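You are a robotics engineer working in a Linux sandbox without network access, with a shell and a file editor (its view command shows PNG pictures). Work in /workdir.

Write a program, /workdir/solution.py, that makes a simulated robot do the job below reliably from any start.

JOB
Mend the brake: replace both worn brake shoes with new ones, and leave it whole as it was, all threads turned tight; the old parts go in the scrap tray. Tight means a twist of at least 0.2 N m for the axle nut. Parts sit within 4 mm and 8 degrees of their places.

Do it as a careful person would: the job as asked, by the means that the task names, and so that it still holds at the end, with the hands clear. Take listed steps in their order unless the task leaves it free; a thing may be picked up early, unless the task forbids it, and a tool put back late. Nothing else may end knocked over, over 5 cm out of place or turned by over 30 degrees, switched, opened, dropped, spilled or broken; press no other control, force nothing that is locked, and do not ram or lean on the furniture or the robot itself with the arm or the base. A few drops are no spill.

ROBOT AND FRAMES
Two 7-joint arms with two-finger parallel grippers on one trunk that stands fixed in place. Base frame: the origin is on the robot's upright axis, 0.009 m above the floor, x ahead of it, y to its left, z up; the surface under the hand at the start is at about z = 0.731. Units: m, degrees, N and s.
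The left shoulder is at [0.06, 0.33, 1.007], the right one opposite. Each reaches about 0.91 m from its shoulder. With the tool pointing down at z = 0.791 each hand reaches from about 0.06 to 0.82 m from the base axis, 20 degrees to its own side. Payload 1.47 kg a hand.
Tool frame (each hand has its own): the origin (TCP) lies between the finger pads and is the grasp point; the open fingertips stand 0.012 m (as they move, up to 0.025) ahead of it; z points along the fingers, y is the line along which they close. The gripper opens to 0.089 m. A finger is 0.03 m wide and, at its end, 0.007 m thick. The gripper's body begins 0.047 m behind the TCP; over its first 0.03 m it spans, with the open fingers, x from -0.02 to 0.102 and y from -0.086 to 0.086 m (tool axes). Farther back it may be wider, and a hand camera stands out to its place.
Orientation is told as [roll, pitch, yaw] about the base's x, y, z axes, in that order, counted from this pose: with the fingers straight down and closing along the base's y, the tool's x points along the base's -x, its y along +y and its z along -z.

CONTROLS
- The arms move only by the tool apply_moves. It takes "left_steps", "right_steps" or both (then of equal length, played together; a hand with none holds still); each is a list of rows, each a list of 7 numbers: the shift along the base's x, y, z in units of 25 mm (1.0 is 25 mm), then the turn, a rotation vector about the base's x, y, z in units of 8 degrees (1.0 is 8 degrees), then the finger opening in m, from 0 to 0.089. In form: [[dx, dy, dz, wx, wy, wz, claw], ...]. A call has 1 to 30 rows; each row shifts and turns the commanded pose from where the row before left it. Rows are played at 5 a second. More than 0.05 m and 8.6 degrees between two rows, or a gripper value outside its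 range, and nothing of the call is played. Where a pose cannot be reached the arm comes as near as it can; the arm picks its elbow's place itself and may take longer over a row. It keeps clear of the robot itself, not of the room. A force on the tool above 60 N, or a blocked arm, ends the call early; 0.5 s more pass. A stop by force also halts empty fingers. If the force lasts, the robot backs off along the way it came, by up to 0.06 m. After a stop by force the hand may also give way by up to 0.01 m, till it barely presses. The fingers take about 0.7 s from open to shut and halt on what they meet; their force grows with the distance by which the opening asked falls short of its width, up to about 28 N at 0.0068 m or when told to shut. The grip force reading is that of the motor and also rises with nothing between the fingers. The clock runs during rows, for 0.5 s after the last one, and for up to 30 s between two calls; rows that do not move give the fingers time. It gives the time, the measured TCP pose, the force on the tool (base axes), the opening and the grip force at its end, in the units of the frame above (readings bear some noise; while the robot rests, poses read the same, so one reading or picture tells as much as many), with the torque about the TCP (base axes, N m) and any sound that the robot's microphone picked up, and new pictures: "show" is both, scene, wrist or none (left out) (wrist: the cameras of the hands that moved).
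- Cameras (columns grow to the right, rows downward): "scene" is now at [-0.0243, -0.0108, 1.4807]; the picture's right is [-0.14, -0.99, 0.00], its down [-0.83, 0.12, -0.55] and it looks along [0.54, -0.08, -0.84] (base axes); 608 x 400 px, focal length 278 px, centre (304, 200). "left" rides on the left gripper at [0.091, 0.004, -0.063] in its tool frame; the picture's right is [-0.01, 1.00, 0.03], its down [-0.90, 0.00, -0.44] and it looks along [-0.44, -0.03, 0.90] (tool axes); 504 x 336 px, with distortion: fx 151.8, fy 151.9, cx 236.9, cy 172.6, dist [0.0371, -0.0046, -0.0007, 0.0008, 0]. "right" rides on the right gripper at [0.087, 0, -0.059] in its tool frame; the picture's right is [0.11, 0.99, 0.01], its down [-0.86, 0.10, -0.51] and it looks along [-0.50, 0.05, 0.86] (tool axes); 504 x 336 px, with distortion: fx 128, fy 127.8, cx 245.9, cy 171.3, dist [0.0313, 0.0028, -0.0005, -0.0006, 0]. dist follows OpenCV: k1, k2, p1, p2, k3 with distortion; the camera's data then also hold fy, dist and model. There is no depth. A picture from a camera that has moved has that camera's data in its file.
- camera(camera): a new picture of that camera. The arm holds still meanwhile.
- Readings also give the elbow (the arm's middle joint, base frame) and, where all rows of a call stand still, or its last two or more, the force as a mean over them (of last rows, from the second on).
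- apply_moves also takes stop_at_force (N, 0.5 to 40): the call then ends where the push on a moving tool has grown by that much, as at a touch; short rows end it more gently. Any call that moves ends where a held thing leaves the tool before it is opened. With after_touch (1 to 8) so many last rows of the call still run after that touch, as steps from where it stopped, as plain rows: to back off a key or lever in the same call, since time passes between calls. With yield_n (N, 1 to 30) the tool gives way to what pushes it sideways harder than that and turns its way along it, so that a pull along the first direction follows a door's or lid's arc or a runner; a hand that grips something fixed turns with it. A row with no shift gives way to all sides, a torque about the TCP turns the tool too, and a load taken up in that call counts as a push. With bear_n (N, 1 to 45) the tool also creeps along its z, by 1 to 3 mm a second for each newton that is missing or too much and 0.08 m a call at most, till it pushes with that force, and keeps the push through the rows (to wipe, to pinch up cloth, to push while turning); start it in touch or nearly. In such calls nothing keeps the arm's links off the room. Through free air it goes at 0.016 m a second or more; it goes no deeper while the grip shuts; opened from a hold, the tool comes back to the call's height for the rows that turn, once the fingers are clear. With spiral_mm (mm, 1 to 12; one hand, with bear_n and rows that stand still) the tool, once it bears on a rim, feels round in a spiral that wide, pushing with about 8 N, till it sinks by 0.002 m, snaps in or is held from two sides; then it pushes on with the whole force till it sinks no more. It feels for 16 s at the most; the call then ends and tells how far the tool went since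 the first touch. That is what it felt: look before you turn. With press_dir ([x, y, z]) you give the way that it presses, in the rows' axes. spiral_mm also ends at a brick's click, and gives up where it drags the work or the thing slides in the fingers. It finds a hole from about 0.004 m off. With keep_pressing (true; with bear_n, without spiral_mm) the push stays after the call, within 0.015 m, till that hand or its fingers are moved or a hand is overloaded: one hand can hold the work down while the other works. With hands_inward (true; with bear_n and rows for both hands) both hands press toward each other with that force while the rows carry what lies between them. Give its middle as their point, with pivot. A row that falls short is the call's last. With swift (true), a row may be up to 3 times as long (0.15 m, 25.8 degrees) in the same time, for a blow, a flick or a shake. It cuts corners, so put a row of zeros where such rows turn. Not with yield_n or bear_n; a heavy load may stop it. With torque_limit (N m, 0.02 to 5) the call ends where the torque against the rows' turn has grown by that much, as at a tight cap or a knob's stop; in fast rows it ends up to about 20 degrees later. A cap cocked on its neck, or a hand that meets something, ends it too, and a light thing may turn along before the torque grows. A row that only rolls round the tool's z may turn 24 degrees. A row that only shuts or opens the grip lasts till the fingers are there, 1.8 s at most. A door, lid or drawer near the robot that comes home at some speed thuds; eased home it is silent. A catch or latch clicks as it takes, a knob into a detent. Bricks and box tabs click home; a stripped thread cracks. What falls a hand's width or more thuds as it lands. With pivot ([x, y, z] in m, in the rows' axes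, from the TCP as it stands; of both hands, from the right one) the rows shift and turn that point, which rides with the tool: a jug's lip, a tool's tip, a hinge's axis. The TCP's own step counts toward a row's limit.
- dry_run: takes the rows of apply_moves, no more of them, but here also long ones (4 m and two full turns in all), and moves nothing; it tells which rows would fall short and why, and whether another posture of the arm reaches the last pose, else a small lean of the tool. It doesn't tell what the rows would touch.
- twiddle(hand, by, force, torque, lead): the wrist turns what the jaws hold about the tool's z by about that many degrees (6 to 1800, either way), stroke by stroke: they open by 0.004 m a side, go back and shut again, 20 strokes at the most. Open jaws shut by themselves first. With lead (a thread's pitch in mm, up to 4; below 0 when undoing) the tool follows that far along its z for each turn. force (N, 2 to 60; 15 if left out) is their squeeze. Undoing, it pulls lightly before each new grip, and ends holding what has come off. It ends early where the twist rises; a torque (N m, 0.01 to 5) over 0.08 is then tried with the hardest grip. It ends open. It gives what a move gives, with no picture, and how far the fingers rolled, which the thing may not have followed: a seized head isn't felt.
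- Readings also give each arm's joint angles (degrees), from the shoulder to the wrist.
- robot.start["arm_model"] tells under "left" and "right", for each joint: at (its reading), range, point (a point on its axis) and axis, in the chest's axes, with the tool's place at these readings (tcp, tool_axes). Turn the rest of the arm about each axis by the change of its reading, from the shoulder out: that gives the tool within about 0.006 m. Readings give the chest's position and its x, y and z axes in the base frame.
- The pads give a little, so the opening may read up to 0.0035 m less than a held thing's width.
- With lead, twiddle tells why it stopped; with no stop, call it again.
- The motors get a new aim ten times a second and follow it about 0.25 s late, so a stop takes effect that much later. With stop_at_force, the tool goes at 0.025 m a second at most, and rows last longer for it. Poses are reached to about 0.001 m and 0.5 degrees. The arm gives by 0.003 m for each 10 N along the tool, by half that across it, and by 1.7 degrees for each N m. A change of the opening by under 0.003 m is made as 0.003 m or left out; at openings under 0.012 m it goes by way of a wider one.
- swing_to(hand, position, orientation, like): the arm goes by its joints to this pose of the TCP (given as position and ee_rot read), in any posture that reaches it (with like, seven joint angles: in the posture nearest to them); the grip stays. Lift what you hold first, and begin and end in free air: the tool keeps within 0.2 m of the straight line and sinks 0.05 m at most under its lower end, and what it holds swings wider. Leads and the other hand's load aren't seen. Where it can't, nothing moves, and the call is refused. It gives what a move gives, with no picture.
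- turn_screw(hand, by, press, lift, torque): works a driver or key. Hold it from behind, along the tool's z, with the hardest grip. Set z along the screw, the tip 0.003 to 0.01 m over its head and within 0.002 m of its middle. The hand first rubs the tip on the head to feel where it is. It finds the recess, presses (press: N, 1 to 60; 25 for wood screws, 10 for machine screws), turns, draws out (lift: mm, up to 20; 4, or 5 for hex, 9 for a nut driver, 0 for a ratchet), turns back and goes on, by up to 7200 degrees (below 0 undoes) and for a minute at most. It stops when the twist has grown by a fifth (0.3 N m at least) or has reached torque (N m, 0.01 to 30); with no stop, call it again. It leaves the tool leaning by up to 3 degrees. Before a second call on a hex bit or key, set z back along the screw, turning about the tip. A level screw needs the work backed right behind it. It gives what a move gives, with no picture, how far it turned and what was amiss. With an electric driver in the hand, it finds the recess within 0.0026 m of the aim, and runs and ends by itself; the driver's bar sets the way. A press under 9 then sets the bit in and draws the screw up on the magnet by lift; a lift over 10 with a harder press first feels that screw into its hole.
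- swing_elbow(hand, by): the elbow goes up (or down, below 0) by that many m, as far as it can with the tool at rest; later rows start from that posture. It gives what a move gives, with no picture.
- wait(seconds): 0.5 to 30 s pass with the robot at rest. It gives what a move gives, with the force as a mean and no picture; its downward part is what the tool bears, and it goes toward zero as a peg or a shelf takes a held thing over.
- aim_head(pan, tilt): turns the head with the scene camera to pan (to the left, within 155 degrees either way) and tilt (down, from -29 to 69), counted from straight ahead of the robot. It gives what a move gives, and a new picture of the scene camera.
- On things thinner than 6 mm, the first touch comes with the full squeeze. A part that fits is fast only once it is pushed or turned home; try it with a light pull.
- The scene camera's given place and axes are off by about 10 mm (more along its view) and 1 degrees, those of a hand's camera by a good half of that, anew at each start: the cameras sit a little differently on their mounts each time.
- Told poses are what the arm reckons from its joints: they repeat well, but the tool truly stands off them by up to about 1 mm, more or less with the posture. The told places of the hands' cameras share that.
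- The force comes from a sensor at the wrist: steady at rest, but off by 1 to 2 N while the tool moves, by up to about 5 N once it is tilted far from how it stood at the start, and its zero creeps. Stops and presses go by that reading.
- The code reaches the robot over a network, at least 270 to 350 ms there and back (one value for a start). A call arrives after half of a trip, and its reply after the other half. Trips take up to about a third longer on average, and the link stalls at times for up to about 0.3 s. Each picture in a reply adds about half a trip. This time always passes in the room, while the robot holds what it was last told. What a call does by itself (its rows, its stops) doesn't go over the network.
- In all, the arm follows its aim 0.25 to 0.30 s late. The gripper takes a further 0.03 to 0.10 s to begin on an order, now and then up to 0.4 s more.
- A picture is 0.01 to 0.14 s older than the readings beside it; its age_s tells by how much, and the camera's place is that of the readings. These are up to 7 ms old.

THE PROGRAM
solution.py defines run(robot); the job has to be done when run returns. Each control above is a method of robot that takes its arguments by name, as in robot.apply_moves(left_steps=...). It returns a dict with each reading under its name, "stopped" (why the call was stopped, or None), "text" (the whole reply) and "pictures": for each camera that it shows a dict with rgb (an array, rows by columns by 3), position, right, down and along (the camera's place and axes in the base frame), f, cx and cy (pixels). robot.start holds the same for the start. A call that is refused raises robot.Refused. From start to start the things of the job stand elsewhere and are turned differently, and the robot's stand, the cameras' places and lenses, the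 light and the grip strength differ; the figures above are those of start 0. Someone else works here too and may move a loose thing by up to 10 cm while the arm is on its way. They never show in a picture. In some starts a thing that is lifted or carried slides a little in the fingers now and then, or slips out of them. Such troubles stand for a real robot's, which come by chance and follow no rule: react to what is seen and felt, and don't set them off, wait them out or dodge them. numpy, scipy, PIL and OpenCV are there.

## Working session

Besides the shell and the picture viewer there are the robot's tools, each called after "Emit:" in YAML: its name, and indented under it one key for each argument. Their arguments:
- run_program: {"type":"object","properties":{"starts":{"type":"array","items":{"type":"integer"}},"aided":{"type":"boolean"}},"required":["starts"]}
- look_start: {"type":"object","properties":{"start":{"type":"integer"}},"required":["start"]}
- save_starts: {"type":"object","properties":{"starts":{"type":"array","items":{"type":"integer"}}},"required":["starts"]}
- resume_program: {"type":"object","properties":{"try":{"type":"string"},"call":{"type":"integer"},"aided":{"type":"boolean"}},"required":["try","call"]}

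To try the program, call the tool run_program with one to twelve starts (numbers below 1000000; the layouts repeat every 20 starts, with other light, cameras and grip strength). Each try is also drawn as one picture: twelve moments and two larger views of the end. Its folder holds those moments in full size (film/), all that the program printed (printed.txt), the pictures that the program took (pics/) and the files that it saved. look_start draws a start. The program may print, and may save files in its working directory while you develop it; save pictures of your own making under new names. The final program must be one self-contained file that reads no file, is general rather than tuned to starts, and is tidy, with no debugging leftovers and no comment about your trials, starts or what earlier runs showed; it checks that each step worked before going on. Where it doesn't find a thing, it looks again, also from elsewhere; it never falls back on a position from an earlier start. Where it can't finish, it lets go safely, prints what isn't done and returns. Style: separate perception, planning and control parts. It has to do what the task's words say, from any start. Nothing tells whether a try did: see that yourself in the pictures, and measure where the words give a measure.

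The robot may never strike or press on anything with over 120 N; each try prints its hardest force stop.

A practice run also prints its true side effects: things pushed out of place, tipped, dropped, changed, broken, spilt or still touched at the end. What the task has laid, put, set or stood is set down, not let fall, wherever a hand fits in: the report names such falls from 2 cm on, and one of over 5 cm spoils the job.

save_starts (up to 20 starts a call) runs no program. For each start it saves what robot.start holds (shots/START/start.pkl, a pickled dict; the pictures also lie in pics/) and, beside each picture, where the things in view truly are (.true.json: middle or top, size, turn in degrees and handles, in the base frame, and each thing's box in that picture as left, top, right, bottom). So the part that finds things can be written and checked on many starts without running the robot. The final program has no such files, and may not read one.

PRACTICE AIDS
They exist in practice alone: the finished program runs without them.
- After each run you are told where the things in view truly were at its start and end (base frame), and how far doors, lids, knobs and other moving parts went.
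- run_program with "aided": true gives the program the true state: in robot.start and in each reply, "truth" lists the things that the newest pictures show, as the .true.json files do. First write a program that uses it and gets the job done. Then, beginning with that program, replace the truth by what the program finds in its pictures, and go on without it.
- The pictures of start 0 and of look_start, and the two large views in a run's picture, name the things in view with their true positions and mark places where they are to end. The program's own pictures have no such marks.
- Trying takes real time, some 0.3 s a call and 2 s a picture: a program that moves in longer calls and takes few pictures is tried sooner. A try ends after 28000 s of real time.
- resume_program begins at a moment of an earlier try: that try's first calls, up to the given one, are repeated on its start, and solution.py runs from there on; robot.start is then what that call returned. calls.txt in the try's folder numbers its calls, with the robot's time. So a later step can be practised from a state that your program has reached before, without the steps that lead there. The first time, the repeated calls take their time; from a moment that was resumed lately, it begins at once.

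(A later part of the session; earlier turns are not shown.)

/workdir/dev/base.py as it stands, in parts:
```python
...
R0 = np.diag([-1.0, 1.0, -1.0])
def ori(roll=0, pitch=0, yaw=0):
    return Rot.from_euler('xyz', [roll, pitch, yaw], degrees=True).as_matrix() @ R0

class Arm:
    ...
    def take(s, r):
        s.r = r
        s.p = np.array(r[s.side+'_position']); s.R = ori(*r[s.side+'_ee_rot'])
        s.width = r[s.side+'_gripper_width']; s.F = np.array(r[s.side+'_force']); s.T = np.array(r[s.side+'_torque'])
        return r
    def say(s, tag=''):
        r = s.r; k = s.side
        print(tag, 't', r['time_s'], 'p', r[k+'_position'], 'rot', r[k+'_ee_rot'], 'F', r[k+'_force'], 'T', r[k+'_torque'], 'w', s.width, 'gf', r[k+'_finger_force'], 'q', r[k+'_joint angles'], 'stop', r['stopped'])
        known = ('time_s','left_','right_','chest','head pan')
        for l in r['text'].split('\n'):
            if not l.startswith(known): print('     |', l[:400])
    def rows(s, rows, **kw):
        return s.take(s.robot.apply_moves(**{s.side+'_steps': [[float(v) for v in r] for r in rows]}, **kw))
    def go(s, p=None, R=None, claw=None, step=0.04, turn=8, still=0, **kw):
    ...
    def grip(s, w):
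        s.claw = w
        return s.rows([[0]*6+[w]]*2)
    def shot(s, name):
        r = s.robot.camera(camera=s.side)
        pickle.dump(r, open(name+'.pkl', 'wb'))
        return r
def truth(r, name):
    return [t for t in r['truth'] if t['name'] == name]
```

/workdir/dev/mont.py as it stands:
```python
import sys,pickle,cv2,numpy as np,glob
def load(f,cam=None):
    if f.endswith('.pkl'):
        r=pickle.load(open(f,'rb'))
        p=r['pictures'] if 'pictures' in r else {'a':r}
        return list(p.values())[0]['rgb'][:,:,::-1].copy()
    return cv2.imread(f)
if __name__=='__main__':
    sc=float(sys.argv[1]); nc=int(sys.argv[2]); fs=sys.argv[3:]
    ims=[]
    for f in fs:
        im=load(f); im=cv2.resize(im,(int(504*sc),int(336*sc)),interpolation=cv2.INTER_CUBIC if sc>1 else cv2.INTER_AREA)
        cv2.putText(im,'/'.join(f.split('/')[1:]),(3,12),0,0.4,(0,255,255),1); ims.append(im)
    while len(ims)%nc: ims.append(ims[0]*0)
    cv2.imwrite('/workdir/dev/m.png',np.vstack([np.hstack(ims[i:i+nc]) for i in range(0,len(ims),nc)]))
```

```bash
cd /workdir; R=runs/007_start9; grep -v 'joints allow' $R/printed.txt | sed 's/ q \[[^]]*\]//' | cut -c1-200 | head -32; python3 dev/mont.py 1.3 3 $R/sp{1,2,3,5,6}.pkl $R/sh{0,1,2}.pkl $R/scene.pkl
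```

```text
touch t 308.3 p [0.4018, -0.0021, 0.8033] rot [0.0, 0.0, -1.3] F [0.0, -0.2, 0.4] T [0.0, -0.02, -0.01] w 0.0661 gf 0.3 stop stopped in row 25 (right hand): the force on the tool changed by as much as
     | stopped in row 25 (right hand): the force on the tool changed by as much as was asked; the commanded pose now lies on the row's line, as far along as the tool got
grip t 311.4 p [0.4019, -0.0023, 0.8067] rot [0.0, 0.0, -1.2] F [0.1, -0.1, -0.3] T [0.01, 0.02, 0.0] w 0.0557 gf 27.3 stop None
[{'name': 'horseshoe return spring', 'centre': [0.396, -0.002, 0.784], 'size': [0.059, 0.066, 0.016], 'yaw': -91.0, 'tilt': 0, 'foot_top_z': [0.776, 0.792]}]
up t 313.4 p [0.4019, -0.0023, 0.8075] rot [0.0, 0.0, -1.2] F [-0.2, -0.1, -0.6] T [0.01, -0.03, 0.0] w 0.0557 gf 27.8 stop None
up t 314.9 p [0.4019, -0.0023, 0.8084] rot [0.0, 0.0, -1.2] F [-0.1, -0.1, -0.5] T [0.02, -0.01, -0.01] w 0.0557 gf 27.0 stop None
up t 316.4 p [0.4019, -0.0021, 0.8093] rot [0.0, 0.0, -1.2] F [-0.3, -0.1, -0.7] T [0.0, -0.04, -0.01] w 0.0557 gf 27.4 stop None
up t 317.9 p [0.4018, -0.0021, 0.81] rot [0.0, 0.0, -1.2] F [0.0, 0.0, -0.6] T [-0.01, 0.0, 0.0] w 0.0557 gf 28.2 stop None
up t 319.3 p [0.4018, -0.0022, 0.8115] rot [0.0, 0.0, -1.2] F [-0.2, -0.3, -0.5] T [0.04, -0.03, 0.0] w 0.0557 gf 27.8 stop None
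up t 320.8 p [0.4018, -0.0021, 0.8123] rot [0.0, 0.0, -1.2] F [-0.1, 0.0, -0.8] T [-0.01, -0.02, 0.0] w 0.0557 gf 28.2 stop None
up t 322.2 p [0.4018, -0.0022, 0.8134] rot [0.0, 0.0, -1.3] F [-0.1, -0.1, -0.7] T [0.01, -0.01, 0.0] w 0.0557 gf 27.5 stop None
up t 323.7 p [0.402, -0.0024, 0.8153] rot [0.0, 0.0, -1.2] F [-0.1, -0.1, -0.2] T [0.0, -0.01, 0.0] w 0.0557 gf 27.7 stop None
up t 325.2 p [0.4019, -0.0022, 0.8161] rot [0.0, 0.0, -1.2] F [-0.1, -0.2, -0.6] T [0.02, -0.02, 0.0] w 0.0557 gf 27.3 stop None
up t 326.6 p [0.4017, -0.002, 0.8171] rot [0.0, 0.0, -1.2] F [0.0, -0.1, -0.6] T [0.01, 0.0, 0.0] w 0.0557 gf 27.9 stop None
[{'name': 'horseshoe return spring', 'centre': [0.396, -0.002, 0.794], 'size': [0.059, 0.066, 0.016], 'yaw': -91.0, 'tilt': 0, 'foot_top_z': [0.786, 0.802]}]
[{'name': 'horseshoe return spring', 'centre': [0.396, -0.003, 0.877], 'size': [0.059, 0.066, 0.016], 'yaw': -91.0, 'tilt': 0, 'foot_top_z': [0.869, 0.885]}]
down t 339.2 p [0.5007, -0.1396, 0.7675] rot [0.0, 0.0, -1.3] F [-0.1, 0.1, -0.1] T [-0.02, -0.01, 0.0] w 0.0557 gf 27.3 stop stopped in row 19 (right hand): the force on the tool changed by as much a
     | stopped in row 19 (right hand): the force on the tool changed by as much as was asked; the commanded pose now lies on the row's line, as far along as the tool got
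[{'name': 'horseshoe return spring', 'centre': [0.493, -0.139, 0.741], 'size': [0.059, 0.066, 0.016], 'yaw': -91.0, 'tilt': 7, 'foot_top_z': [0.73, 0.753]}]
touch t 362.5 p [0.4001, -0.0542, 0.8142] rot [0.0, -0.2, -0.8] F [-0.5, -0.9, 0.6] T [0.08, -0.04, 0.01] w 0.0159 gf 0.0 stop stopped in row 19 (right hand): the force on the tool changed by as much 
     | stopped in row 19 (right hand): the force on the tool changed by as much as was asked; the commanded pose now lies on the row's line, as far along as the tool got
grip t 366.2 p [0.3994, -0.0563, 0.8165] rot [-0.2, 0.4, -1.4] F [-1.3, -5.4, 6.2] T [0.03, 0.25, -0.27] w 0.0061 gf 27.8 stop None
[{'name': 'worn brake shoe', 'centre': [0.4, -0.032, 0.781], 'size': [0.057, 0.109, 0.023], 'yaw': -90.0, 'tilt': 0, 'foot_top_z': [0.769, 0.792]}, {'name': 'worn brake shoe', 'centre': [0.401, 0.029,
up t 367.6 p [0.399, -0.0542, 0.8173] rot [-0.1, -0.1, -0.8] F [-0.2, 0.1, -0.1] T [-0.01, -0.02, 0.0] w 0.0 gf 22.3 stop stopped in row 1 (right hand): the held thing left the tool; the commanded pos
     | stopped in row 1 (right hand): the held thing left the tool; the commanded pose is now the measured one
up t 369.1 p [0.3988, -0.0545, 0.8199] rot [-0.1, -0.2, -0.8] F [0.1, -0.3, -0.3] T [0.03, 0.01, 0.0] w 0.0 gf 22.9 stop None
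up t 370.6 p [0.3989, -0.0545, 0.8232] rot [-0.1, -0.2, -0.8] F [0.0, -0.1, -0.4] T [0.0, 0.01, -0.01] w 0.0 gf 21.4 stop None
up t 372.0 p [0.3985, -0.0542, 0.8265] rot [-0.1, -0.2, -0.8] F [-0.1, 0.1, -0.2] T [-0.02, -0.01, -0.01] w 0.0 gf 22.3 stop None
up t 373.5 p [0.3985, -0.0544, 0.8294] rot [-0.1, -0.2, -0.8] F [-0.1, 0.1, -0.5] T [-0.02, 0.0, 0.0] w 0.0 gf 22.0 stop None
up t 374.9 p [0.3993, -0.0541, 0.8324] rot [-0.1, -0.1, -0.8] F [0.0, 0.0, -0.1] T [-0.02, 0.01, 0.0] w 0.0 gf 22.1 stop None
up t 378.6 p [0.399, -0.0546, 0.9003] rot [-0.1, -0.2, -0.9] F [0.2, 0.0, -0.4] T [-0.02, 0.03, -0.01] w 0.0 gf 22.3 stop None
[{'name': 'worn brake shoe', 'centre': [0.4, -0.032, 0.781], 'size': [0.057, 0.109, 0.023], 'yaw': -91.0, 'tilt': 0, 'foot_top_z': [0.769, 0.792]}, {'name': 'worn brake shoe', 'centre': [0.401, 0.029,
```

View /workdir/dev/m.png

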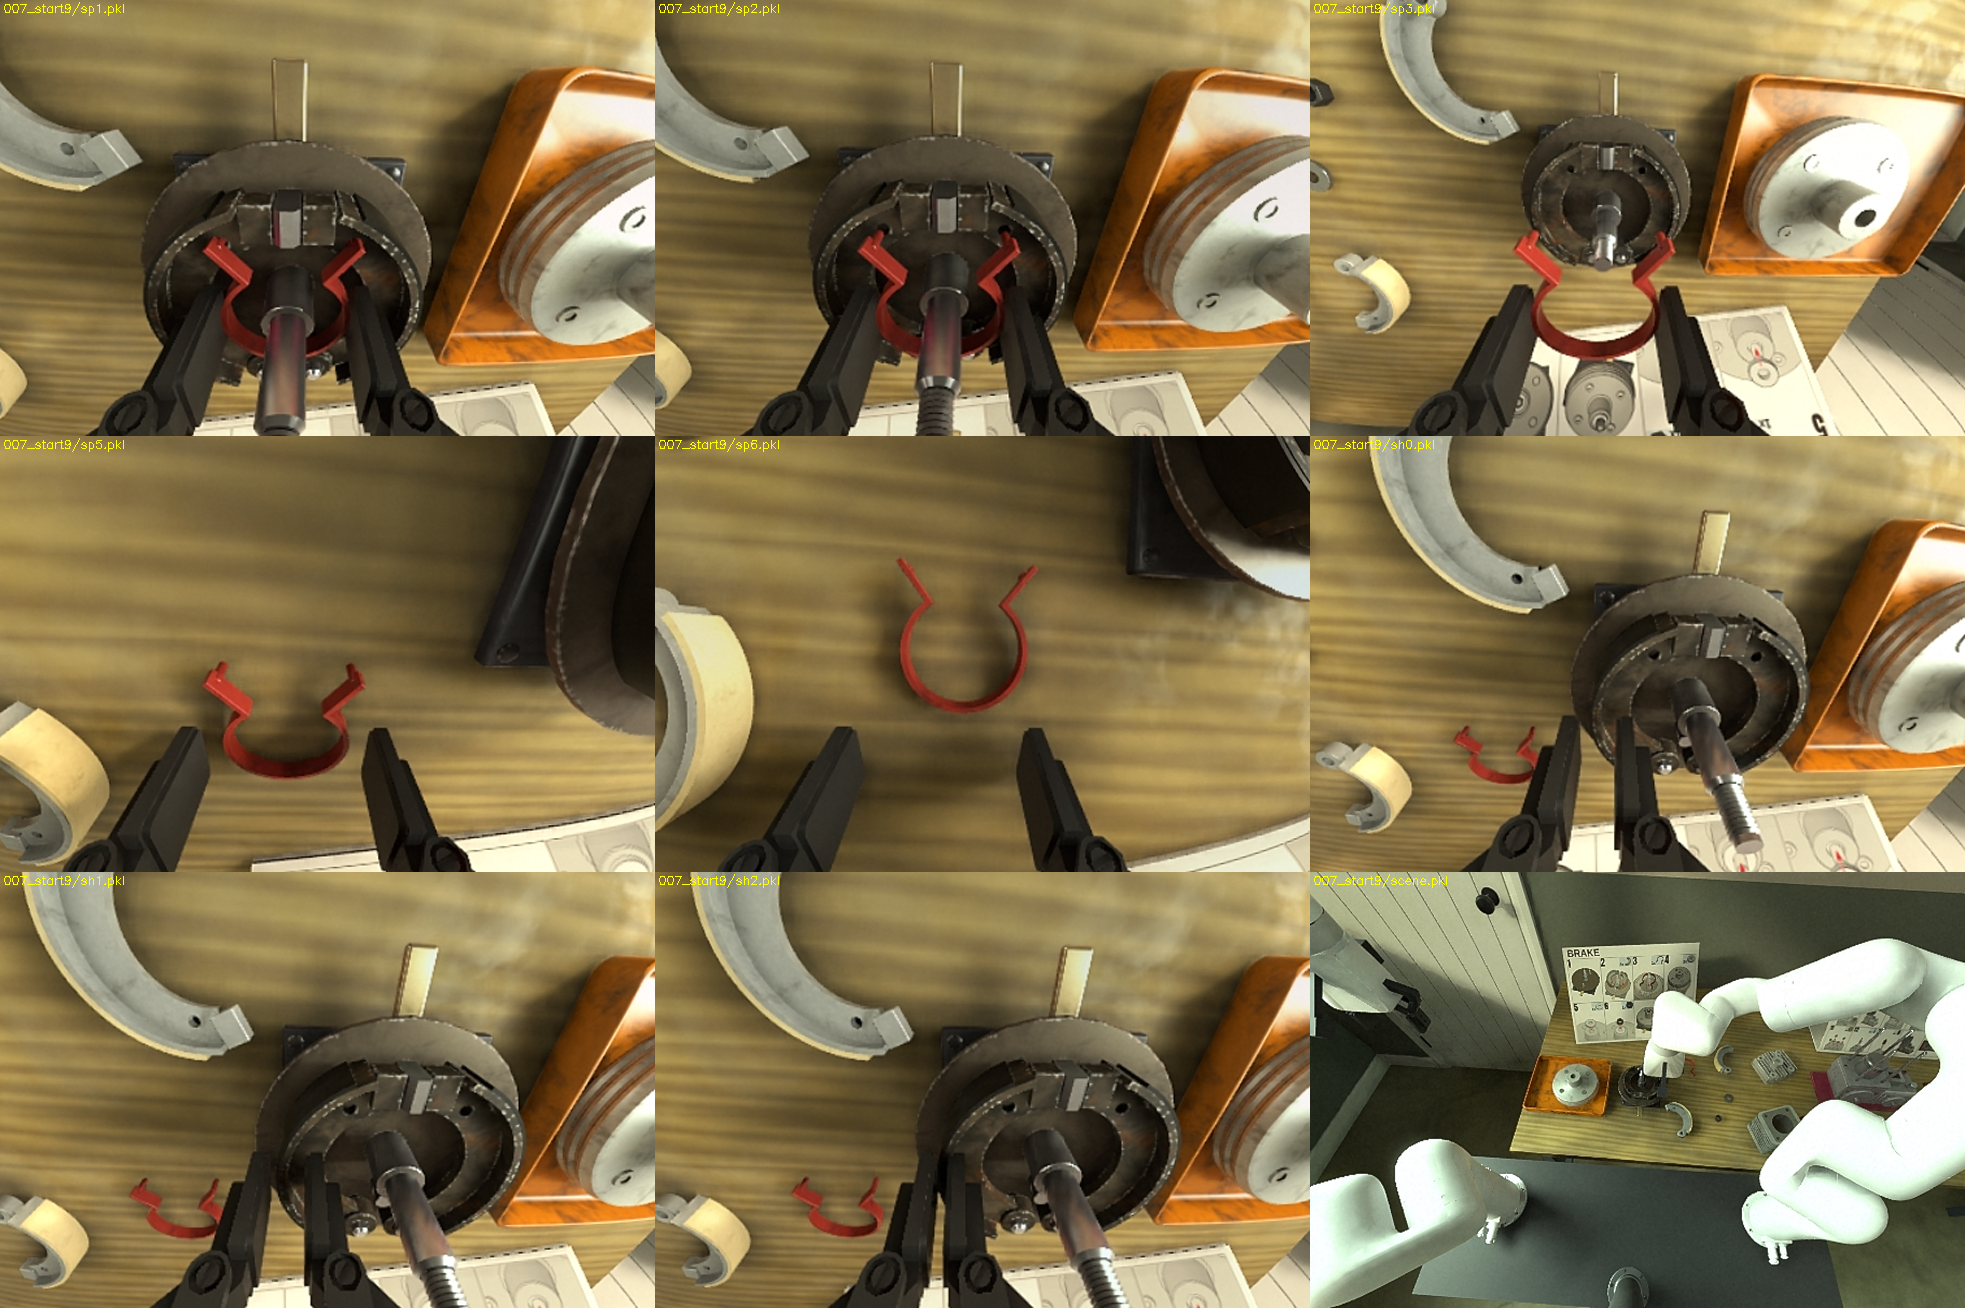

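```bash
cd /workdir; cat > dev/x5.py <<'E'
def run(robot):
    a = Arm(robot, 'right'); b = Arm(robot, 'left')
    c = a.shot('x')['pictures']['right']
    off = a.R.T @ (c['position'] - a.p); al = a.R.T @ c['along']
    def look(t, dist, R, name):
        p = np.array(t) - dist * (R @ al) - R @ off
        a.go([p[0],p[1],max(p[2],0.92)], R); a.go(p); a.say(name); r = a.shot(name); a.go([p[0],p[1],max(p[2],0.92)]); return r
    a.go([0.40,-0.1,0.95], claw=0.089)
    a.take(robot.swing_elbow(hand='right', by=0.1)); a.say('elbow')
    b.go([0.52,0.0,1.02], ori(0,0,0)); b.say('left')
    R = ori(0,-55,0); p = np.array([0.52,0,1.05]) - 0.17*(R@al) - R@off
    a.go(p, R); a.say()
    for w in (0.089,0.04,0.012):
        b.grip(w); b.say(); r=a.shot('gr%d'%(w*1000))
    b.go([0.3,0.45,1.1])
    a.go([0.40,-0.1,0.95], ori())
    for k,(y,ty) in enumerate(((-0.057,-0.33),(0.053,0.33))):
        R = ori(0,25,-1)
        tip = R @ np.array([0,0,0.0257])
        a.go(np.array([0.401,y,0.90])-tip, R, claw=0.016)
        a.go(np.array([0.401,y,0.805])-tip, step=0.01, stop_at_force=3); a.say()
        a.go(np.array([0.401,y,0.77])-tip, step=0.001, stop_at_force=3); a.say('touch'); print('tip',a.p+tip); a.shot('sh%d_1'%k)
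        a.go(a.p+[0,0,0.001]); a.grip(0); a.say('grip'); r=a.shot('sh%d_2'%k); print(truth(r,'worn brake shoe'))
        for i in range(3):
            a.rows([[0,0,0.12,0,0,0,0]]+[[0]*7]*2); a.say('up')
        a.go([a.p[0],a.p[1],0.92], step=0.005, stop_at_force=15); a.say('up'); r=a.shot('sh%d_3'%k); print(truth(r,'worn brake shoe'))
        tx,ty = ((0.27,0.0),(0.27,0.16))[k]
        a.go([tx,ty,0.92]); a.go([tx,ty,0.80]); a.go([tx,ty,0.76], step=0.002, stop_at_force=3); a.say('down'); a.grip(0.02); a.go([tx,ty,0.92], claw=0.02)
    a.grip(0.089)
    r = look([0.401,-0.002,0.78], 0.15, ori(0,25,0), 'in0'); print(r['truth'])
    r = look([0.401,-0.002,0.79], 0.17, ori(0,0,0), 'in1')
    r = look([0.401,-0.002,0.79], 0.16, ori(0,-30,0), 'in2')
    r = look([0.401,-0.002,0.79], 0.16, ori(0,-25,-50), 'in3')
    r = look([0.401,-0.002,0.79], 0.16, ori(0,-25,-180), 'in4')
    r = look([0.401,-0.002,0.79], 0.15, ori(0,-35,-270), 'in5')
E
cat dev/base.py dev/x5.py > solution.py; tail -1 runs/007_start9/calls.txt
```

```text
151 378.9 s camera
```

Emit:
resume_program:
  try: "runs/007_start9"
  call: 151
  aided: true

```text
start 9: the program ran to its end; ended at 508 s after 72 calls; force stops 0; side effects: none; picture: runs/008_start9/film.png
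truly, at the start (base frame, m): new brake shoe middle [0.532, -0.266, 0.748], turned 76.0 degrees; new brake shoe middle [0.31, -0.119, 0.748], turned -65.0 degrees; ribbed alloy drum middle [0.401, -0.002, 0.8], turned -91.0 degrees; axle washer middle [0.401, -0.002, 0.833], turned -91.0 degrees; axle nut middle [0.401, -0.002, 0.842], turned 44.0 degrees; scrap top [0.396, 0.218, 0.741], turned -91.0 degrees; scrap tray middle [0.396, 0.218, 0.75], turned -91.0 degrees; brake leaflet middle [0.683, 0.045, 0.864], turned -81.0 degrees; cylinder barrel middle [0.275, -0.378, 0.777], turned -71.0 degrees
truly, at the end (base frame, m): new brake shoe middle [0.532, -0.266, 0.748], turned 76.0 degrees; new brake shoe middle [0.31, -0.119, 0.748], turned -65.0 degrees; horseshoe return spring middle [0.493, -0.139, 0.741], turned -91.0 degrees; ribbed alloy drum middle [0.396, 0.2, 0.771], turned -91.0 degrees; axle washer middle [0.39, -0.27, 0.739], turned -91.0 degrees; axle nut middle [0.32, -0.231, 0.742], turned -89.0 degrees; worn brake shoe middle [0.256, 0.02, 0.762], turned -100.0 degrees; worn brake shoe middle [0.264, 0.139, 0.765], turned 94.0 degrees; scrap top [0.396, 0.218, 0.741], turned -91.0 degrees; brake leaflet middle [0.683, 0.045, 0.864], turned -81.0 degrees; scrap tray middle [0.396, 0.218, 0.75], turned -91.0 degrees; cylinder barrel middle [0.275, -0.378, 0.777], turned -71.0 degrees; cylinder head middle [0.512, -0.424, 0.759], turned -66.0 degrees
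z': [0.737, 0.742]}, {'name': 'axle nut', 'centre': [0.32, -0.231, 0.742], 'size': [0.018, 0.021, 0.01], 'yaw': -89.0, 'tilt': 0, 'foot_top_z': [0.737, 0.747]}, {'name': 'worn brake shoe', 'centre': [0.256, 0.02, 0.762], 'size': [0.057, 0.109, 0.023], 'yaw': -100.0, 'tilt': 21, 'foot_top_z': [0.729, 0.794]}, {'name': 'worn brake shoe', 'centre': [0.264, 0.139, 0.765], 'size': [0.057, 0.109, 0.023], 'yaw': 94.0, 'tilt': 157, 'foot_top_z': [0.731, 0.799]}, {'name': 'scrap', 'top': [0.396, 0.218, 0.741], 'size': [0.23, 0.182], 'yaw': -91.0}, {'name': 'brake leaflet', 'centre': [0.683, 0.045, 0.864], 'size': [0.402, 0.184, 0.254], 'yaw': -81.0, 'tilt': 0, 'foot_top_z': [0.737, 0.991]}, {'name': 'scrap tray', 'centre': [0.396, 0.218, 0.75], 'size': [0.237, 0.189, 0.027], 'yaw': -91.0, 'tilt': 0, 'foot_top_z': [0.737, 0.764]}, {'name': 'cylinder barrel', 'centre': [0.275, -0.378, 0.777], 'size': [0.104, 0.105, 0.08], 'yaw': -71.0, 'tilt': 0, 'foot_top_z': [0.737, 0.817]}, {'name': 'cylinder head', 'centre': [0.512, -0.424, 0.759], 'size': [0.108, 0.096, 0.044], 'yaw': -66.0, 'tilt': 0, 'foot_top_z': [0.737, 0.781]}]
in1 t 481.9 p [0.4126, -0.0141, 0.8776] rot [-0.1, 0.2, 0.0] F [-0.3, -0.1, -0.1] T [0.0, -0.04, 0.0] w 0.0887 gf 0.1 q [-67.4, -26.0, 104.0, 122.2, 31.1, 55.6, -160.8] stop None
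     | right joints allow a turn about the tool's z of: [360.0, -20.0]
     | stops so far: 1
in2 t 486.7 p [0.3762, -0.0131, 0.8673] rot [-0.1, -30.3, 0.1] F [-0.1, -1.0, -0.2] T [0.13, -0.02, 0.08] w 0.0887 gf 0.1 q [-31.8, -38.2, 89.5, 146.4, 33.2, 21.3, -147.0] stop None
     | right joints allow a turn about the tool's z of: [80.0, -80.0]
     | stops so far: 1
in3 t 492.0 p [0.3804, 0.0041, 0.8684] rot [-0.3, -24.9, -49.9] F [-0.4, -0.5, 0.1] T [0.07, -0.04, 0.04] w 0.0887 gf 0.1 q [-50.5, -56.2, 94.7, 120.2, 35.8, 62.2, -103.6] stop None
     | right joints allow a turn about the tool's z of: [70.0, -110.0]
     | stops so far: 1
in4 t 499.4 p [0.4182, 0.0103, 0.8688] rot [0.2, -25.1, 179.9] F [-0.3, 1.2, 0.7] T [-0.18, -0.09, 0.06] w 0.0887 gf 0.0 q [-89.6, -65.3, 95.0, 92.4, 65.3, 109.6, 0.3] stop None
     | right joints allow a turn about the tool's z of: [180.0, -190.0]
     | stops so far: 1
in5 t 505.9 p [0.4119, -0.0242, 0.8595] rot [-0.2, -35.2, 90.0] F [0.4, 0.4, -0.3] T [-0.02, 0.06, 0.03] w 0.0887 gf 0.0 q [-67.0, -66.4, 83.0, 138.1, 100.7, 92.6, 63.0] stop None
     | right joints allow a turn about the tool's z of: [110.0, -250.0]
     | stops so far: 1
```

```bash
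cd /workdir; R=runs/008_start9; grep -v 'joints allow' $R/printed.txt | grep -v 'stops so' | cut -c1-260 | head -40; python3 dev/mont.py 1.3 3 $R/gr{89,40,12}.pkl $R/sh0_{1,2,3}.pkl $R/in{0,1,2,3,4,5}.pkl
```

```text
elbow t 383.3 p [0.3997, -0.0992, 0.9486] rot [-0.4, -0.3, -0.8] F [-0.1, 0.0, -0.2] T [-0.01, -0.01, 0.0] w 0.0887 gf 0.0 q [-102.2, 13.4, 138.9, 130.7, -10.8, 59.9, -136.2] stop None
     | right hand out of reach, approached as far as the arm can: row 1
left t 386.9 p [0.52, -0.0014, 1.0188] rot [0.1, 0.1, 0.0] F [-0.1, 0.0, -0.2] T [0.01, -0.01, 0.0] w 0.0887 gf 0.1 q [73.1, 24.2, -47.8, 84.9, 18.0, 79.0, -155.7] stop None
 t 389.6 p [0.4494, -0.0225, 1.0798] rot [-5.4, -54.3, 5.2] F [1.2, -0.3, -1.3] T [0.01, 0.0, 0.06] w 0.0884 gf 0.1 q [-96.8, 20.3, 153.0, 132.3, -72.1, 55.2, -87.7] stop stopped in row 7 (right hand): the arm was blocked (hand on the other arm); the commanded
     | stopped in row 7 (right hand): the arm was blocked (hand on the other arm); the commanded pose is now the measured one
 t 391.7 p [0.5231, 0.0078, 1.0311] rot [-1.6, 3.3, -1.2] F [1.5, -1.1, -0.4] T [0.09, 0.06, 0.12] w 0.0887 gf 0.1 q [68.6, 25.1, -46.5, 80.8, 20.8, 84.2, -159.2] stop None
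 t 393.9 p [0.5234, 0.0079, 1.031] rot [-1.3, 3.3, -1.2] F [1.2, -1.2, 0.1] T [0.06, 0.11, 0.13] w 0.0397 gf 0.0 q [68.5, 25.3, -46.4, 80.5, 20.7, 84.5, -159.1] stop None
 t 396.1 p [0.5235, 0.0078, 1.0309] rot [-1.7, 3.4, -1.0] F [0.9, -1.3, 0.0] T [0.09, 0.05, 0.11] w 0.0116 gf 0.1 q [68.4, 25.2, -46.4, 80.7, 20.9, 84.3, -159.1] stop None
 t 410.4 p [0.4117, -0.0565, 0.8281] rot [-0.1, 25.1, -1.5] F [0.1, 1.9, 0.1] T [-0.28, 0.0, 0.12] w 0.0157 gf 0.1 q [-100.4, -35.6, 123.9, 109.0, 39.4, 80.0, -173.4] stop None
touch t 414.7 p [0.4124, -0.0564, 0.8128] rot [-0.1, 25.0, -1.5] F [0.0, 1.6, 0.4] T [-0.24, -0.03, 0.1] w 0.0157 gf 0.0 q [-101.3, -37.4, 125.0, 109.3, 40.8, 78.7, -174.4] stop stopped in row 17 (right hand): the force on the tool changed by as much as was as
     | stopped in row 17 (right hand): the force on the tool changed by as much as was asked; the commanded pose now lies on the row's line, as far along as the tool got
tip [ 0.40154036 -0.05621044  0.78950789]
grip t 417.8 p [0.4118, -0.0563, 0.8137] rot [-0.1, 25.1, -0.9] F [-2.6, 1.7, 0.9] T [-0.2, 0.0, 0.38] w 0.0087 gf 27.8 q [-101.2, -37.3, 125.0, 109.2, 40.5, 78.9, -174.7] stop None
[{'name': 'worn brake shoe', 'centre': [0.4, -0.032, 0.781], 'size': [0.057, 0.109, 0.023], 'yaw': -91.0, 'tilt': 0, 'foot_top_z': [0.769, 0.792]}, {'name': 'worn brake shoe', 'centre': [0.401, 0.029, 0.781], 'size': [0.057, 0.109, 0.023], 'yaw': 89.0, 'tilt':
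up t 419.8 p [0.4115, -0.0558, 0.816] rot [-0.2, 25.1, -0.8] F [0.1, 2.6, -2.9] T [-0.17, -0.03, 0.47] w 0.0087 gf 27.9 q [-100.9, -37.0, 124.8, 109.2, 40.3, 79.0, -174.6] stop None
up t 421.2 p [0.4114, -0.0557, 0.8183] rot [-0.1, 25.3, -0.7] F [-1.5, 4.0, -2.9] T [-0.2, 0.07, 0.48] w 0.0087 gf 27.8 q [-101.0, -36.8, 124.7, 108.9, 40.1, 79.5, -174.5] stop None
up t 422.7 p [0.4108, -0.0554, 0.8222] rot [-0.1, 25.3, -0.8] F [-1.8, 4.6, -3.1] T [-0.23, 0.07, 0.44] w 0.0087 gf 27.7 q [-100.8, -36.5, 124.5, 108.9, 39.9, 79.8, -174.2] stop None
up t 427.6 p [0.4121, -0.056, 0.9204] rot [-0.2, 25.0, -1.5] F [0.0, 1.5, -1.1] T [-0.24, -0.02, 0.09] w 0.0064 gf 27.9 q [-96.3, -27.7, 117.5, 103.6, 32.5, 89.9, -167.6] stop None
[{'name': 'worn brake shoe', 'centre': [0.407, -0.03, 0.888], 'size': [0.057, 0.109, 0.023], 'yaw': -101.0, 'tilt': 3, 'foot_top_z': [0.874, 0.901]}, {'name': 'worn brake shoe', 'centre': [0.401, 0.029, 0.781], 'size': [0.057, 0.109, 0.023], 'yaw': 89.0, 'tilt
down t 432.8 p [0.2717, 0.0002, 0.8015] rot [0.2, 24.9, -1.2] F [-0.3, 1.4, -1.2] T [-0.24, -0.04, 0.08] w 0.0064 gf 27.3 q [-76.9, -24.3, 122.4, 128.1, 42.6, 65.8, -161.5] stop stopped in row 2 (right hand): the force on the tool changed by as much as was ask
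     | stopped in row 2 (right hand): the force on the tool changed by as much as was asked; the commanded pose now lies on the row's line, as far along as the tool got
 t 442.1 p [0.4118, 0.0527, 0.8278] rot [0.0, 25.1, -1.0] F [-0.2, 1.6, 0.4] T [-0.24, -0.05, 0.1] w 0.0159 gf 0.1 q [-100.7, -46.5, 127.2, 91.3, 47.6, 87.1, -164.9] stop None
touch t 446.5 p [0.412, 0.0531, 0.8127] rot [0.0, 25.0, -1.0] F [-0.2, 1.6, 0.8] T [-0.23, -0.06, 0.09] w 0.0159 gf 0.0 q [-100.9, -47.8, 127.9, 91.8, 48.6, 85.7, -165.6] stop stopped in row 18 (right hand): the force on the tool changed by as much as was aske
     | stopped in row 18 (right hand): the force on the tool changed by as much as was asked; the commanded pose now lies on the row's line, as far along as the tool got
tip [0.40114036 0.05328956 0.78940789]
grip t 449.6 p [0.4115, 0.0531, 0.8138] rot [0.1, 25.1, -1.3] F [-0.5, 1.8, 0.4] T [-0.23, -0.03, -0.21] w 0.0081 gf 27.7 q [-100.9, -47.7, 127.8, 91.9, 48.7, 85.7, -165.4] stop None
[{'name': 'worn brake shoe', 'centre': [0.256, 0.02, 0.762], 'size': [0.057, 0.109, 0.023], 'yaw': -100.0, 'tilt': 21, 'foot_top_z': [0.729, 0.794]}, {'name': 'worn brake shoe', 'centre': [0.401, 0.029, 0.781], 'size': [0.057, 0.109, 0.023], 'yaw': 90.0, 'tilt
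up t 451.6 p [0.4111, 0.0529, 0.8161] rot [0.3, 25.2, -1.3] F [-1.0, 3.5, -1.7] T [-0.15, -0.02, -0.29] w 0.0081 gf 27.6 q [-100.8, -47.3, 127.7, 92.1, 48.6, 85.9, -165.4] stop None
up t 453.0 p [0.4111, 0.0527, 0.8186] rot [0.2, 25.4, -1.4] F [-2.8, 1.7, -2.7] T [-0.11, 0.08, -0.31] w 0.0081 gf 28.1 q [-100.9, -47.2, 127.6, 91.8, 48.5, 86.4, -165.2] stop None
up t 454.5 p [0.4109, 0.052, 0.8214] rot [0.1, 25.4, -1.4] F [-3.0, 1.1, -2.9] T [-0.18, 0.1, -0.26] w 0.0081 gf 27.6 q [-100.9, -47.0, 127.5, 91.8, 48.3, 86.7, -165.1] stop None
up t 459.4 p [0.4119, 0.0526, 0.9212] rot [0.1, 25.0, -0.8] F [-0.3, 1.6, -0.9] T [-0.21, -0.07, 0.09] w 0.0067 gf 27.7 q [-99.6, -40.1, 122.9, 85.6, 42.9, 96.7, -160.6] stop None
[{'name': 'worn brake shoe', 'centre': [0.256, 0.02, 0.762], 'size': [0.057, 0.109, 0.023], 'yaw': -100.0, 'tilt': 21, 'foot_top_z': [0.729, 0.794]}, {'name': 'worn brake shoe', 'centre': [0.405, 0.027, 0.886], 'size': [0.057, 0.109, 0.023], 'yaw': 96.0, 'tilt
down t 465.4 p [0.2709, 0.1604, 0.8024] rot [0.1, 25.0, -0.8] F [-0.6, 1.3, 1.0] T [-0.21, -0.12, 0.09] w 0.0064 gf 27.5 q [-83.1, -45.6, 130.3, 96.2, 54.1, 79.1, -151.4] stop stopped in row 3 (right hand): the force on the tool changed by as much as was asked
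     | stopped in row 3 (right hand): the force on the tool changed by as much as was asked; the commanded pose now lies on the row's line, as far along as the tool got
in0 t 475.5 p [0.4507, -0.0139, 0.8356] rot [0.1, 25.0, -0.2] F [-0.3, 1.6, 0.3] T [-0.24, -0.06, 0.09] w 0.0887 gf 0.0 q [-105.7, -45.6, 124.6, 93.1, 44.5, 88.5, -172.8] stop None
[{'name': 'new brake shoe', 'centre': [0.532, -0.266, 0.748], 'size': [0.057, 0.109, 0.023], 'yaw': 76.0, 'tilt': 0, 'foot_top_z': [0.737, 0.76]}, {'name': 'new brake shoe', 'centre': [0.31, -0.119, 0.748], 'size': [0.057, 0.109, 0.023], 'yaw': -65.0, 'tilt': 
in1 t 481.9 p [0.4126, -0.0141, 0.8776] rot [-0.1, 0.2, 0.0] F [-0.3, -0.1, -0.1] T [0.0, -0.04, 0.0] w 0.0887 gf 0.1 q [-67.4, -26.0, 104.0, 122.2, 31.1, 55.6, -160.8] stop None
in2 t 486.7 p [0.3762, -0.0131, 0.8673] rot [-0.1, -30.3, 0.1] F [-0.1, -1.0, -0.2] T [0.13, -0.02, 0.08] w 0.0887 gf 0.1 q [-31.8, -38.2, 89.5, 146.4, 33.2, 21.3, -147.0] stop None
in3 t 492.0 p [0.3804, 0.0041, 0.8684] rot [-0.3, -24.9, -49.9] F [-0.4, -0.5, 0.1] T [0.07, -0.04, 0.04] w 0.0887 gf 0.1 q [-50.5, -56.2, 94.7, 120.2, 35.8, 62.2, -103.6] stop None
in4 t 499.4 p [0.4182, 0.0103, 0.8688] rot [0.2, -25.1, 179.9] F [-0.3, 1.2, 0.7] T [-0.18, -0.09, 0.06] w 0.0887 gf 0.0 q [-89.6, -65.3, 95.0, 92.4, 65.3, 109.6, 0.3] stop None
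```

View /workdir/dev/m.png

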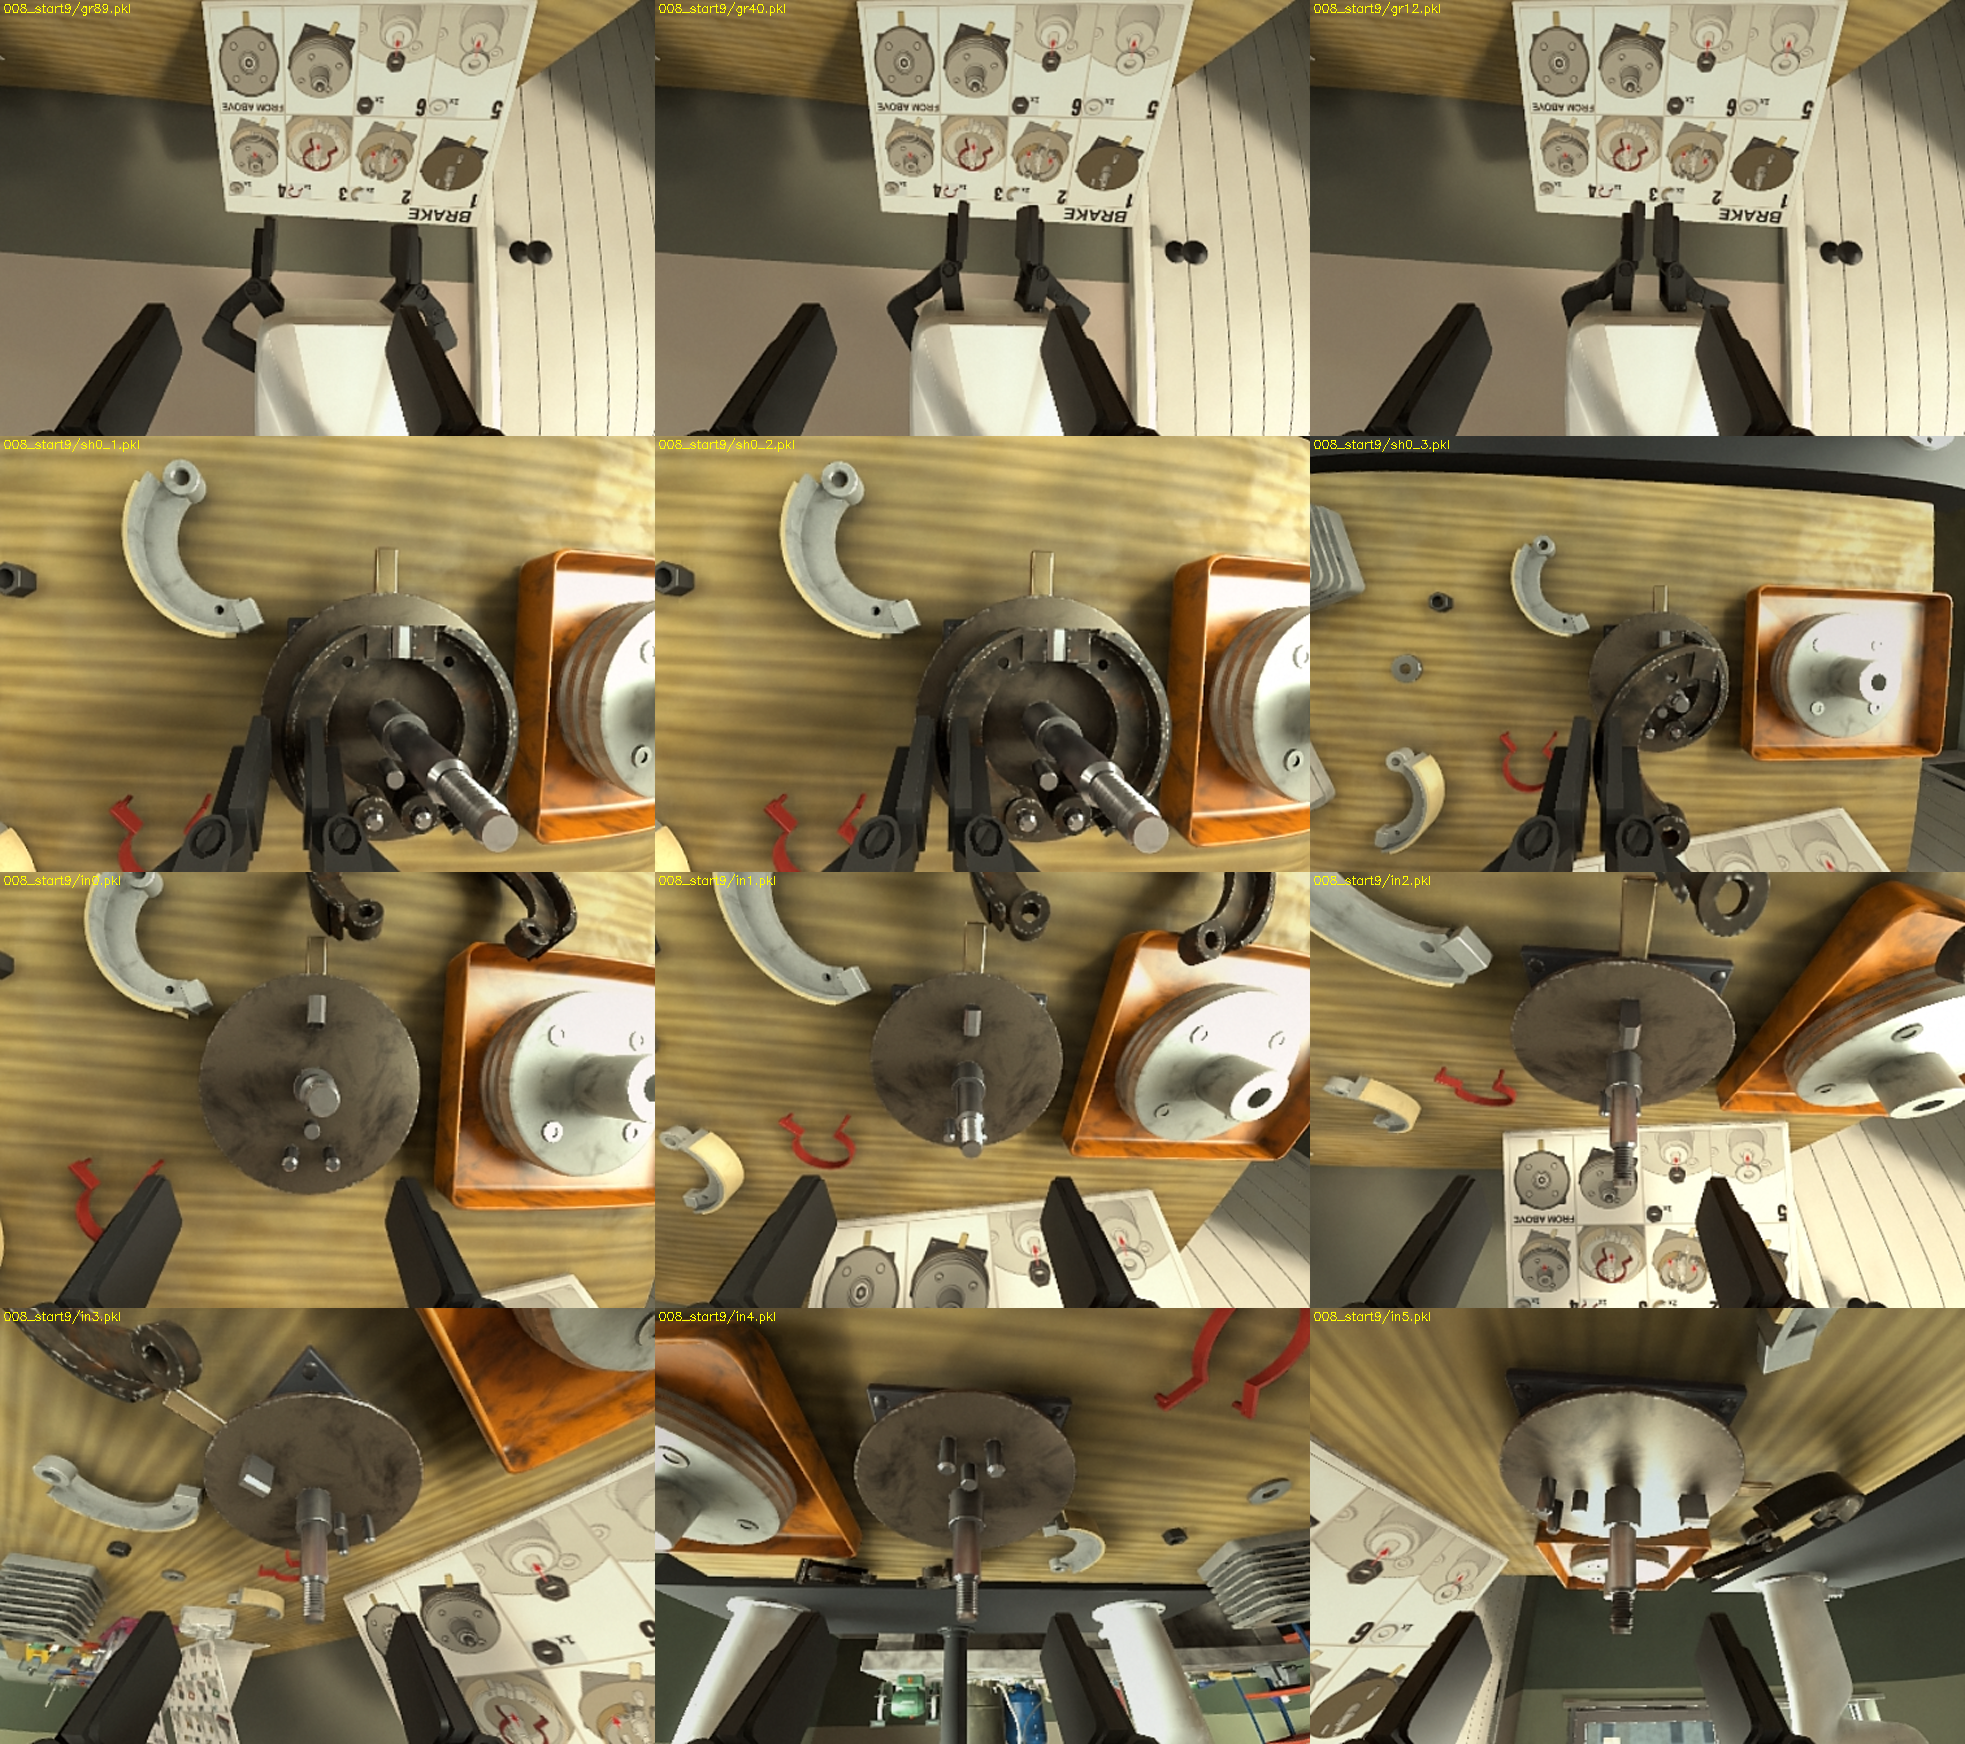

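```bash
cd /workdir; cat > dev/vis0.py <<'E'
import pickle, numpy as np, cv2, itertools
from scipy.spatial.transform import Rotation as Rot
from scipy.optimize import least_squares
class V:
    def __init__(s, f, delta=np.zeros(6)):
        r=pickle.load(open(f,'rb')); p=list(r['pictures'].values())[0]; s.r=r
        s.rgb=p['rgb']; s.K=np.array([[p['f'],0,p['cx']],[0,p.get('fy',p['f']),p['cy']],[0,0,1.]]); s.dist=np.array(p.get('dist',np.zeros(5)),float)
        s.R0=np.stack([p['right'],p['down'],p['along']],1); u,_,vt=np.linalg.svd(s.R0); s.R0=u@vt; s.p0=np.array(p['position']); s.set(delta)
    def set(s,d):
        s.R=s.R0@Rot.from_rotvec(d[3:6]).as_matrix(); s.p=s.p0+s.R0@d[:3]
    def bearing(s,px):
        n=cv2.undistortPointsIter(np.asarray(px,float).reshape(-1,1,2),s.K,s.dist,None,None,(3,50,1e-9)).reshape(-1,2)
        b=np.c_[n,np.ones(len(n))]; return b/np.linalg.norm(b,axis=1,keepdims=True)
    def project(s,P):
        c=(np.asarray(P).reshape(-1,3)-s.p)@s.R
        return cv2.projectPoints(c,np.zeros(3),np.zeros(3),s.K,s.dist)[0].reshape(-1,2)
    def onz(s,px,z):
        d=s.bearing(px)@s.R.T; return s.p+d*((z-s.p[2])/d[:,2:])
    def ortho(s,c,z,half,res,yaw=0):
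        n=int(2*half/res); g=(np.arange(n)-n/2+.5)*res; U,W=np.meshgrid(g,-g)
        cs,sn=np.cos(np.radians(yaw)),np.sin(np.radians(yaw))
        P=np.stack([c[0]+cs*U-sn*W,c[1]+sn*U+cs*W,np.full_like(U,z)],-1).reshape(-1,3)
        q=(P-s.p)@s.R; x,y=q[:,0]/q[:,2],q[:,1]/q[:,2]; r2=x*x+y*y; k1,k2,p1,p2,k3=s.dist; k=1+k1*r2+k2*r2*r2
        u=(x*k+2*p1*x*y+p2*(r2+2*x*x))*s.K[0,0]+s.K[0,2]; v=(y*k+p1*(r2+2*y*y)+2*p2*x*y)*s.K[1,1]+s.K[1,2]
        return cv2.remap(s.rgb,u.reshape(n,n).astype('f4'),v.reshape(n,n).astype('f4'),cv2.INTER_CUBIC)
def calib(vs):
    sift=cv2.SIFT_create(contrastThreshold=0.01, enable_precise_upscale=True)
    for v in vs:
        k,v.de=sift.detectAndCompute(cv2.cvtColor(v.rgb,cv2.COLOR_RGB2GRAY),None); v.px=np.array([a.pt for a in k]); v.b=v.bearing(v.px); v.sz=np.array([a.size for a in k])
    M=[]
    for a,b in itertools.combinations(vs,2):
        if np.linalg.norm(a.p0-b.p0)<0.02: continue
        m=[x for x,y in cv2.BFMatcher().knnMatch(a.de,b.de,k=2) if x.distance<0.75*y.distance]
        i=np.array([x.queryIdx for x in m]); j=np.array([x.trainIdx for x in m])
        ok=np.linalg.norm(a.px[i]-b.px[j],axis=1)>4
        M.append((a,b,a.b[i[ok]],b.b[j[ok]]))
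    def res(d):
        for v in vs: v.set(d)
        out=[]
        for a,b,x,y in M:
            x=x@a.R.T; y=y@b.R.T; t=b.p-a.p
            n1=np.cross(t,x); n2=np.cross(t,y)
            out.append((n1*y).sum(1)/np.sqrt((n1**2).sum(1)+(n2**2).sum(1)))
        return np.concatenate(out)*vs[0].K[0,0]
    d=np.zeros(6)
    for sc in (3,1,0.3):
        o=least_squares(res,d,loss='cauchy',f_scale=sc,x_scale=0.01); d=o.x
    r=res(d); inl=abs(r)<0.8
    cov=np.linalg.inv(o.jac.T@o.jac)*r[inl].std()**2
    print(inl.sum(),len(r),r[inl].std().round(3),(d*1000).round(2),(np.sqrt(np.diag(cov))*1000).round(2))
    return d
if __name__=='__main__':
    calib([V(f'runs/008_start9/in{i}.pkl') for i in range(6)])
    calib([V(f'runs/006_start9/in{i}.pkl') for i in range(5)])
    calib([V(f'runs/004_start9/{n}.pkl') for n in 'leaf leaf1 leaf2 drum drum2 shoeA shoeA2 shoeB'.split()])
    calib([V(f'runs/008_start9/in{i}.pkl') for i in range(6)]+[V(f'runs/006_start9/in{i}.pkl') for i in range(5)])
E
time python3 dev/vis0.py
```

```text
167 567 0.324 [ 0.15 -2.67  6.49 12.97 20.41 -3.13] [0.46 0.52 1.93 2.17 2.83 2.16]
117 396 0.356 [ 1.37 -3.25 11.02  9.11 12.19  3.3 ] [0.43 0.82 3.69 2.19 1.9  2.1 ]
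1092 2124 0.291 [ 4.02 -2.87  7.1  10.21 10.6   6.25] [1.88 0.34 0.46 0.49 0.54 0.25]
987 2533 0.341 [ 1.   -2.43  5.87 13.05 14.86 -0.82] [0.22 0.32 0.8  0.93 1.28 1.15]
real	0m4.131s
user	0m6.580s
sys	0m0.292s
```

```bash
cd /workdir; cat > dev/t1.py <<'E'
import sys; sys.path.insert(0,'dev')
from vis0 import *
from base import ori
d=np.array([1.0,-2.6,6.5,12,13,0])/1000
st=pickle.load(open('shots/9/start.pkl','rb')); c=st['pictures']['right']
Rt=ori(*st['right_ee_rot']); Rm=Rt.T@np.stack([c['right'],c['down'],c['along']],1); pm=Rt.T@(c['position']-st['right_position']); print(pm)
out=[]
for n,w,tz in (('fing89',0.0887,0.0125),('fing50',0.0499,0.0234),('fing18',0.018,0.0258)):
    v=V(f'runs/005_start9/{n}.pkl'); v.R0=Rm; v.p0=pm; v.set(d)
    im=((v.rgb[200:336,20:440,::-1]/255.)**0.5*255).astype('u1'); S=4
    im=cv2.resize(im,None,fx=S,fy=S,interpolation=cv2.INTER_CUBIC)
    for sy in (-1,1):
        for x in (-0.015,0.015):
            for dy in (0,0.007):
                for dz in (0,0.02):
                    u=v.project([x,sy*(w/2+dy),tz-dz])[0]
                    cv2.circle(im,(int((u[0]-20+.5)*S),int((u[1]-200+.5)*S)),2,(0,0,255),-1)
    out.append(im)
cv2.imwrite('dev/m.png',np.vstack(out))
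E
python3 dev/t1.py
```

```text
[ 0.09248522  0.00326161 -0.06266151]
```

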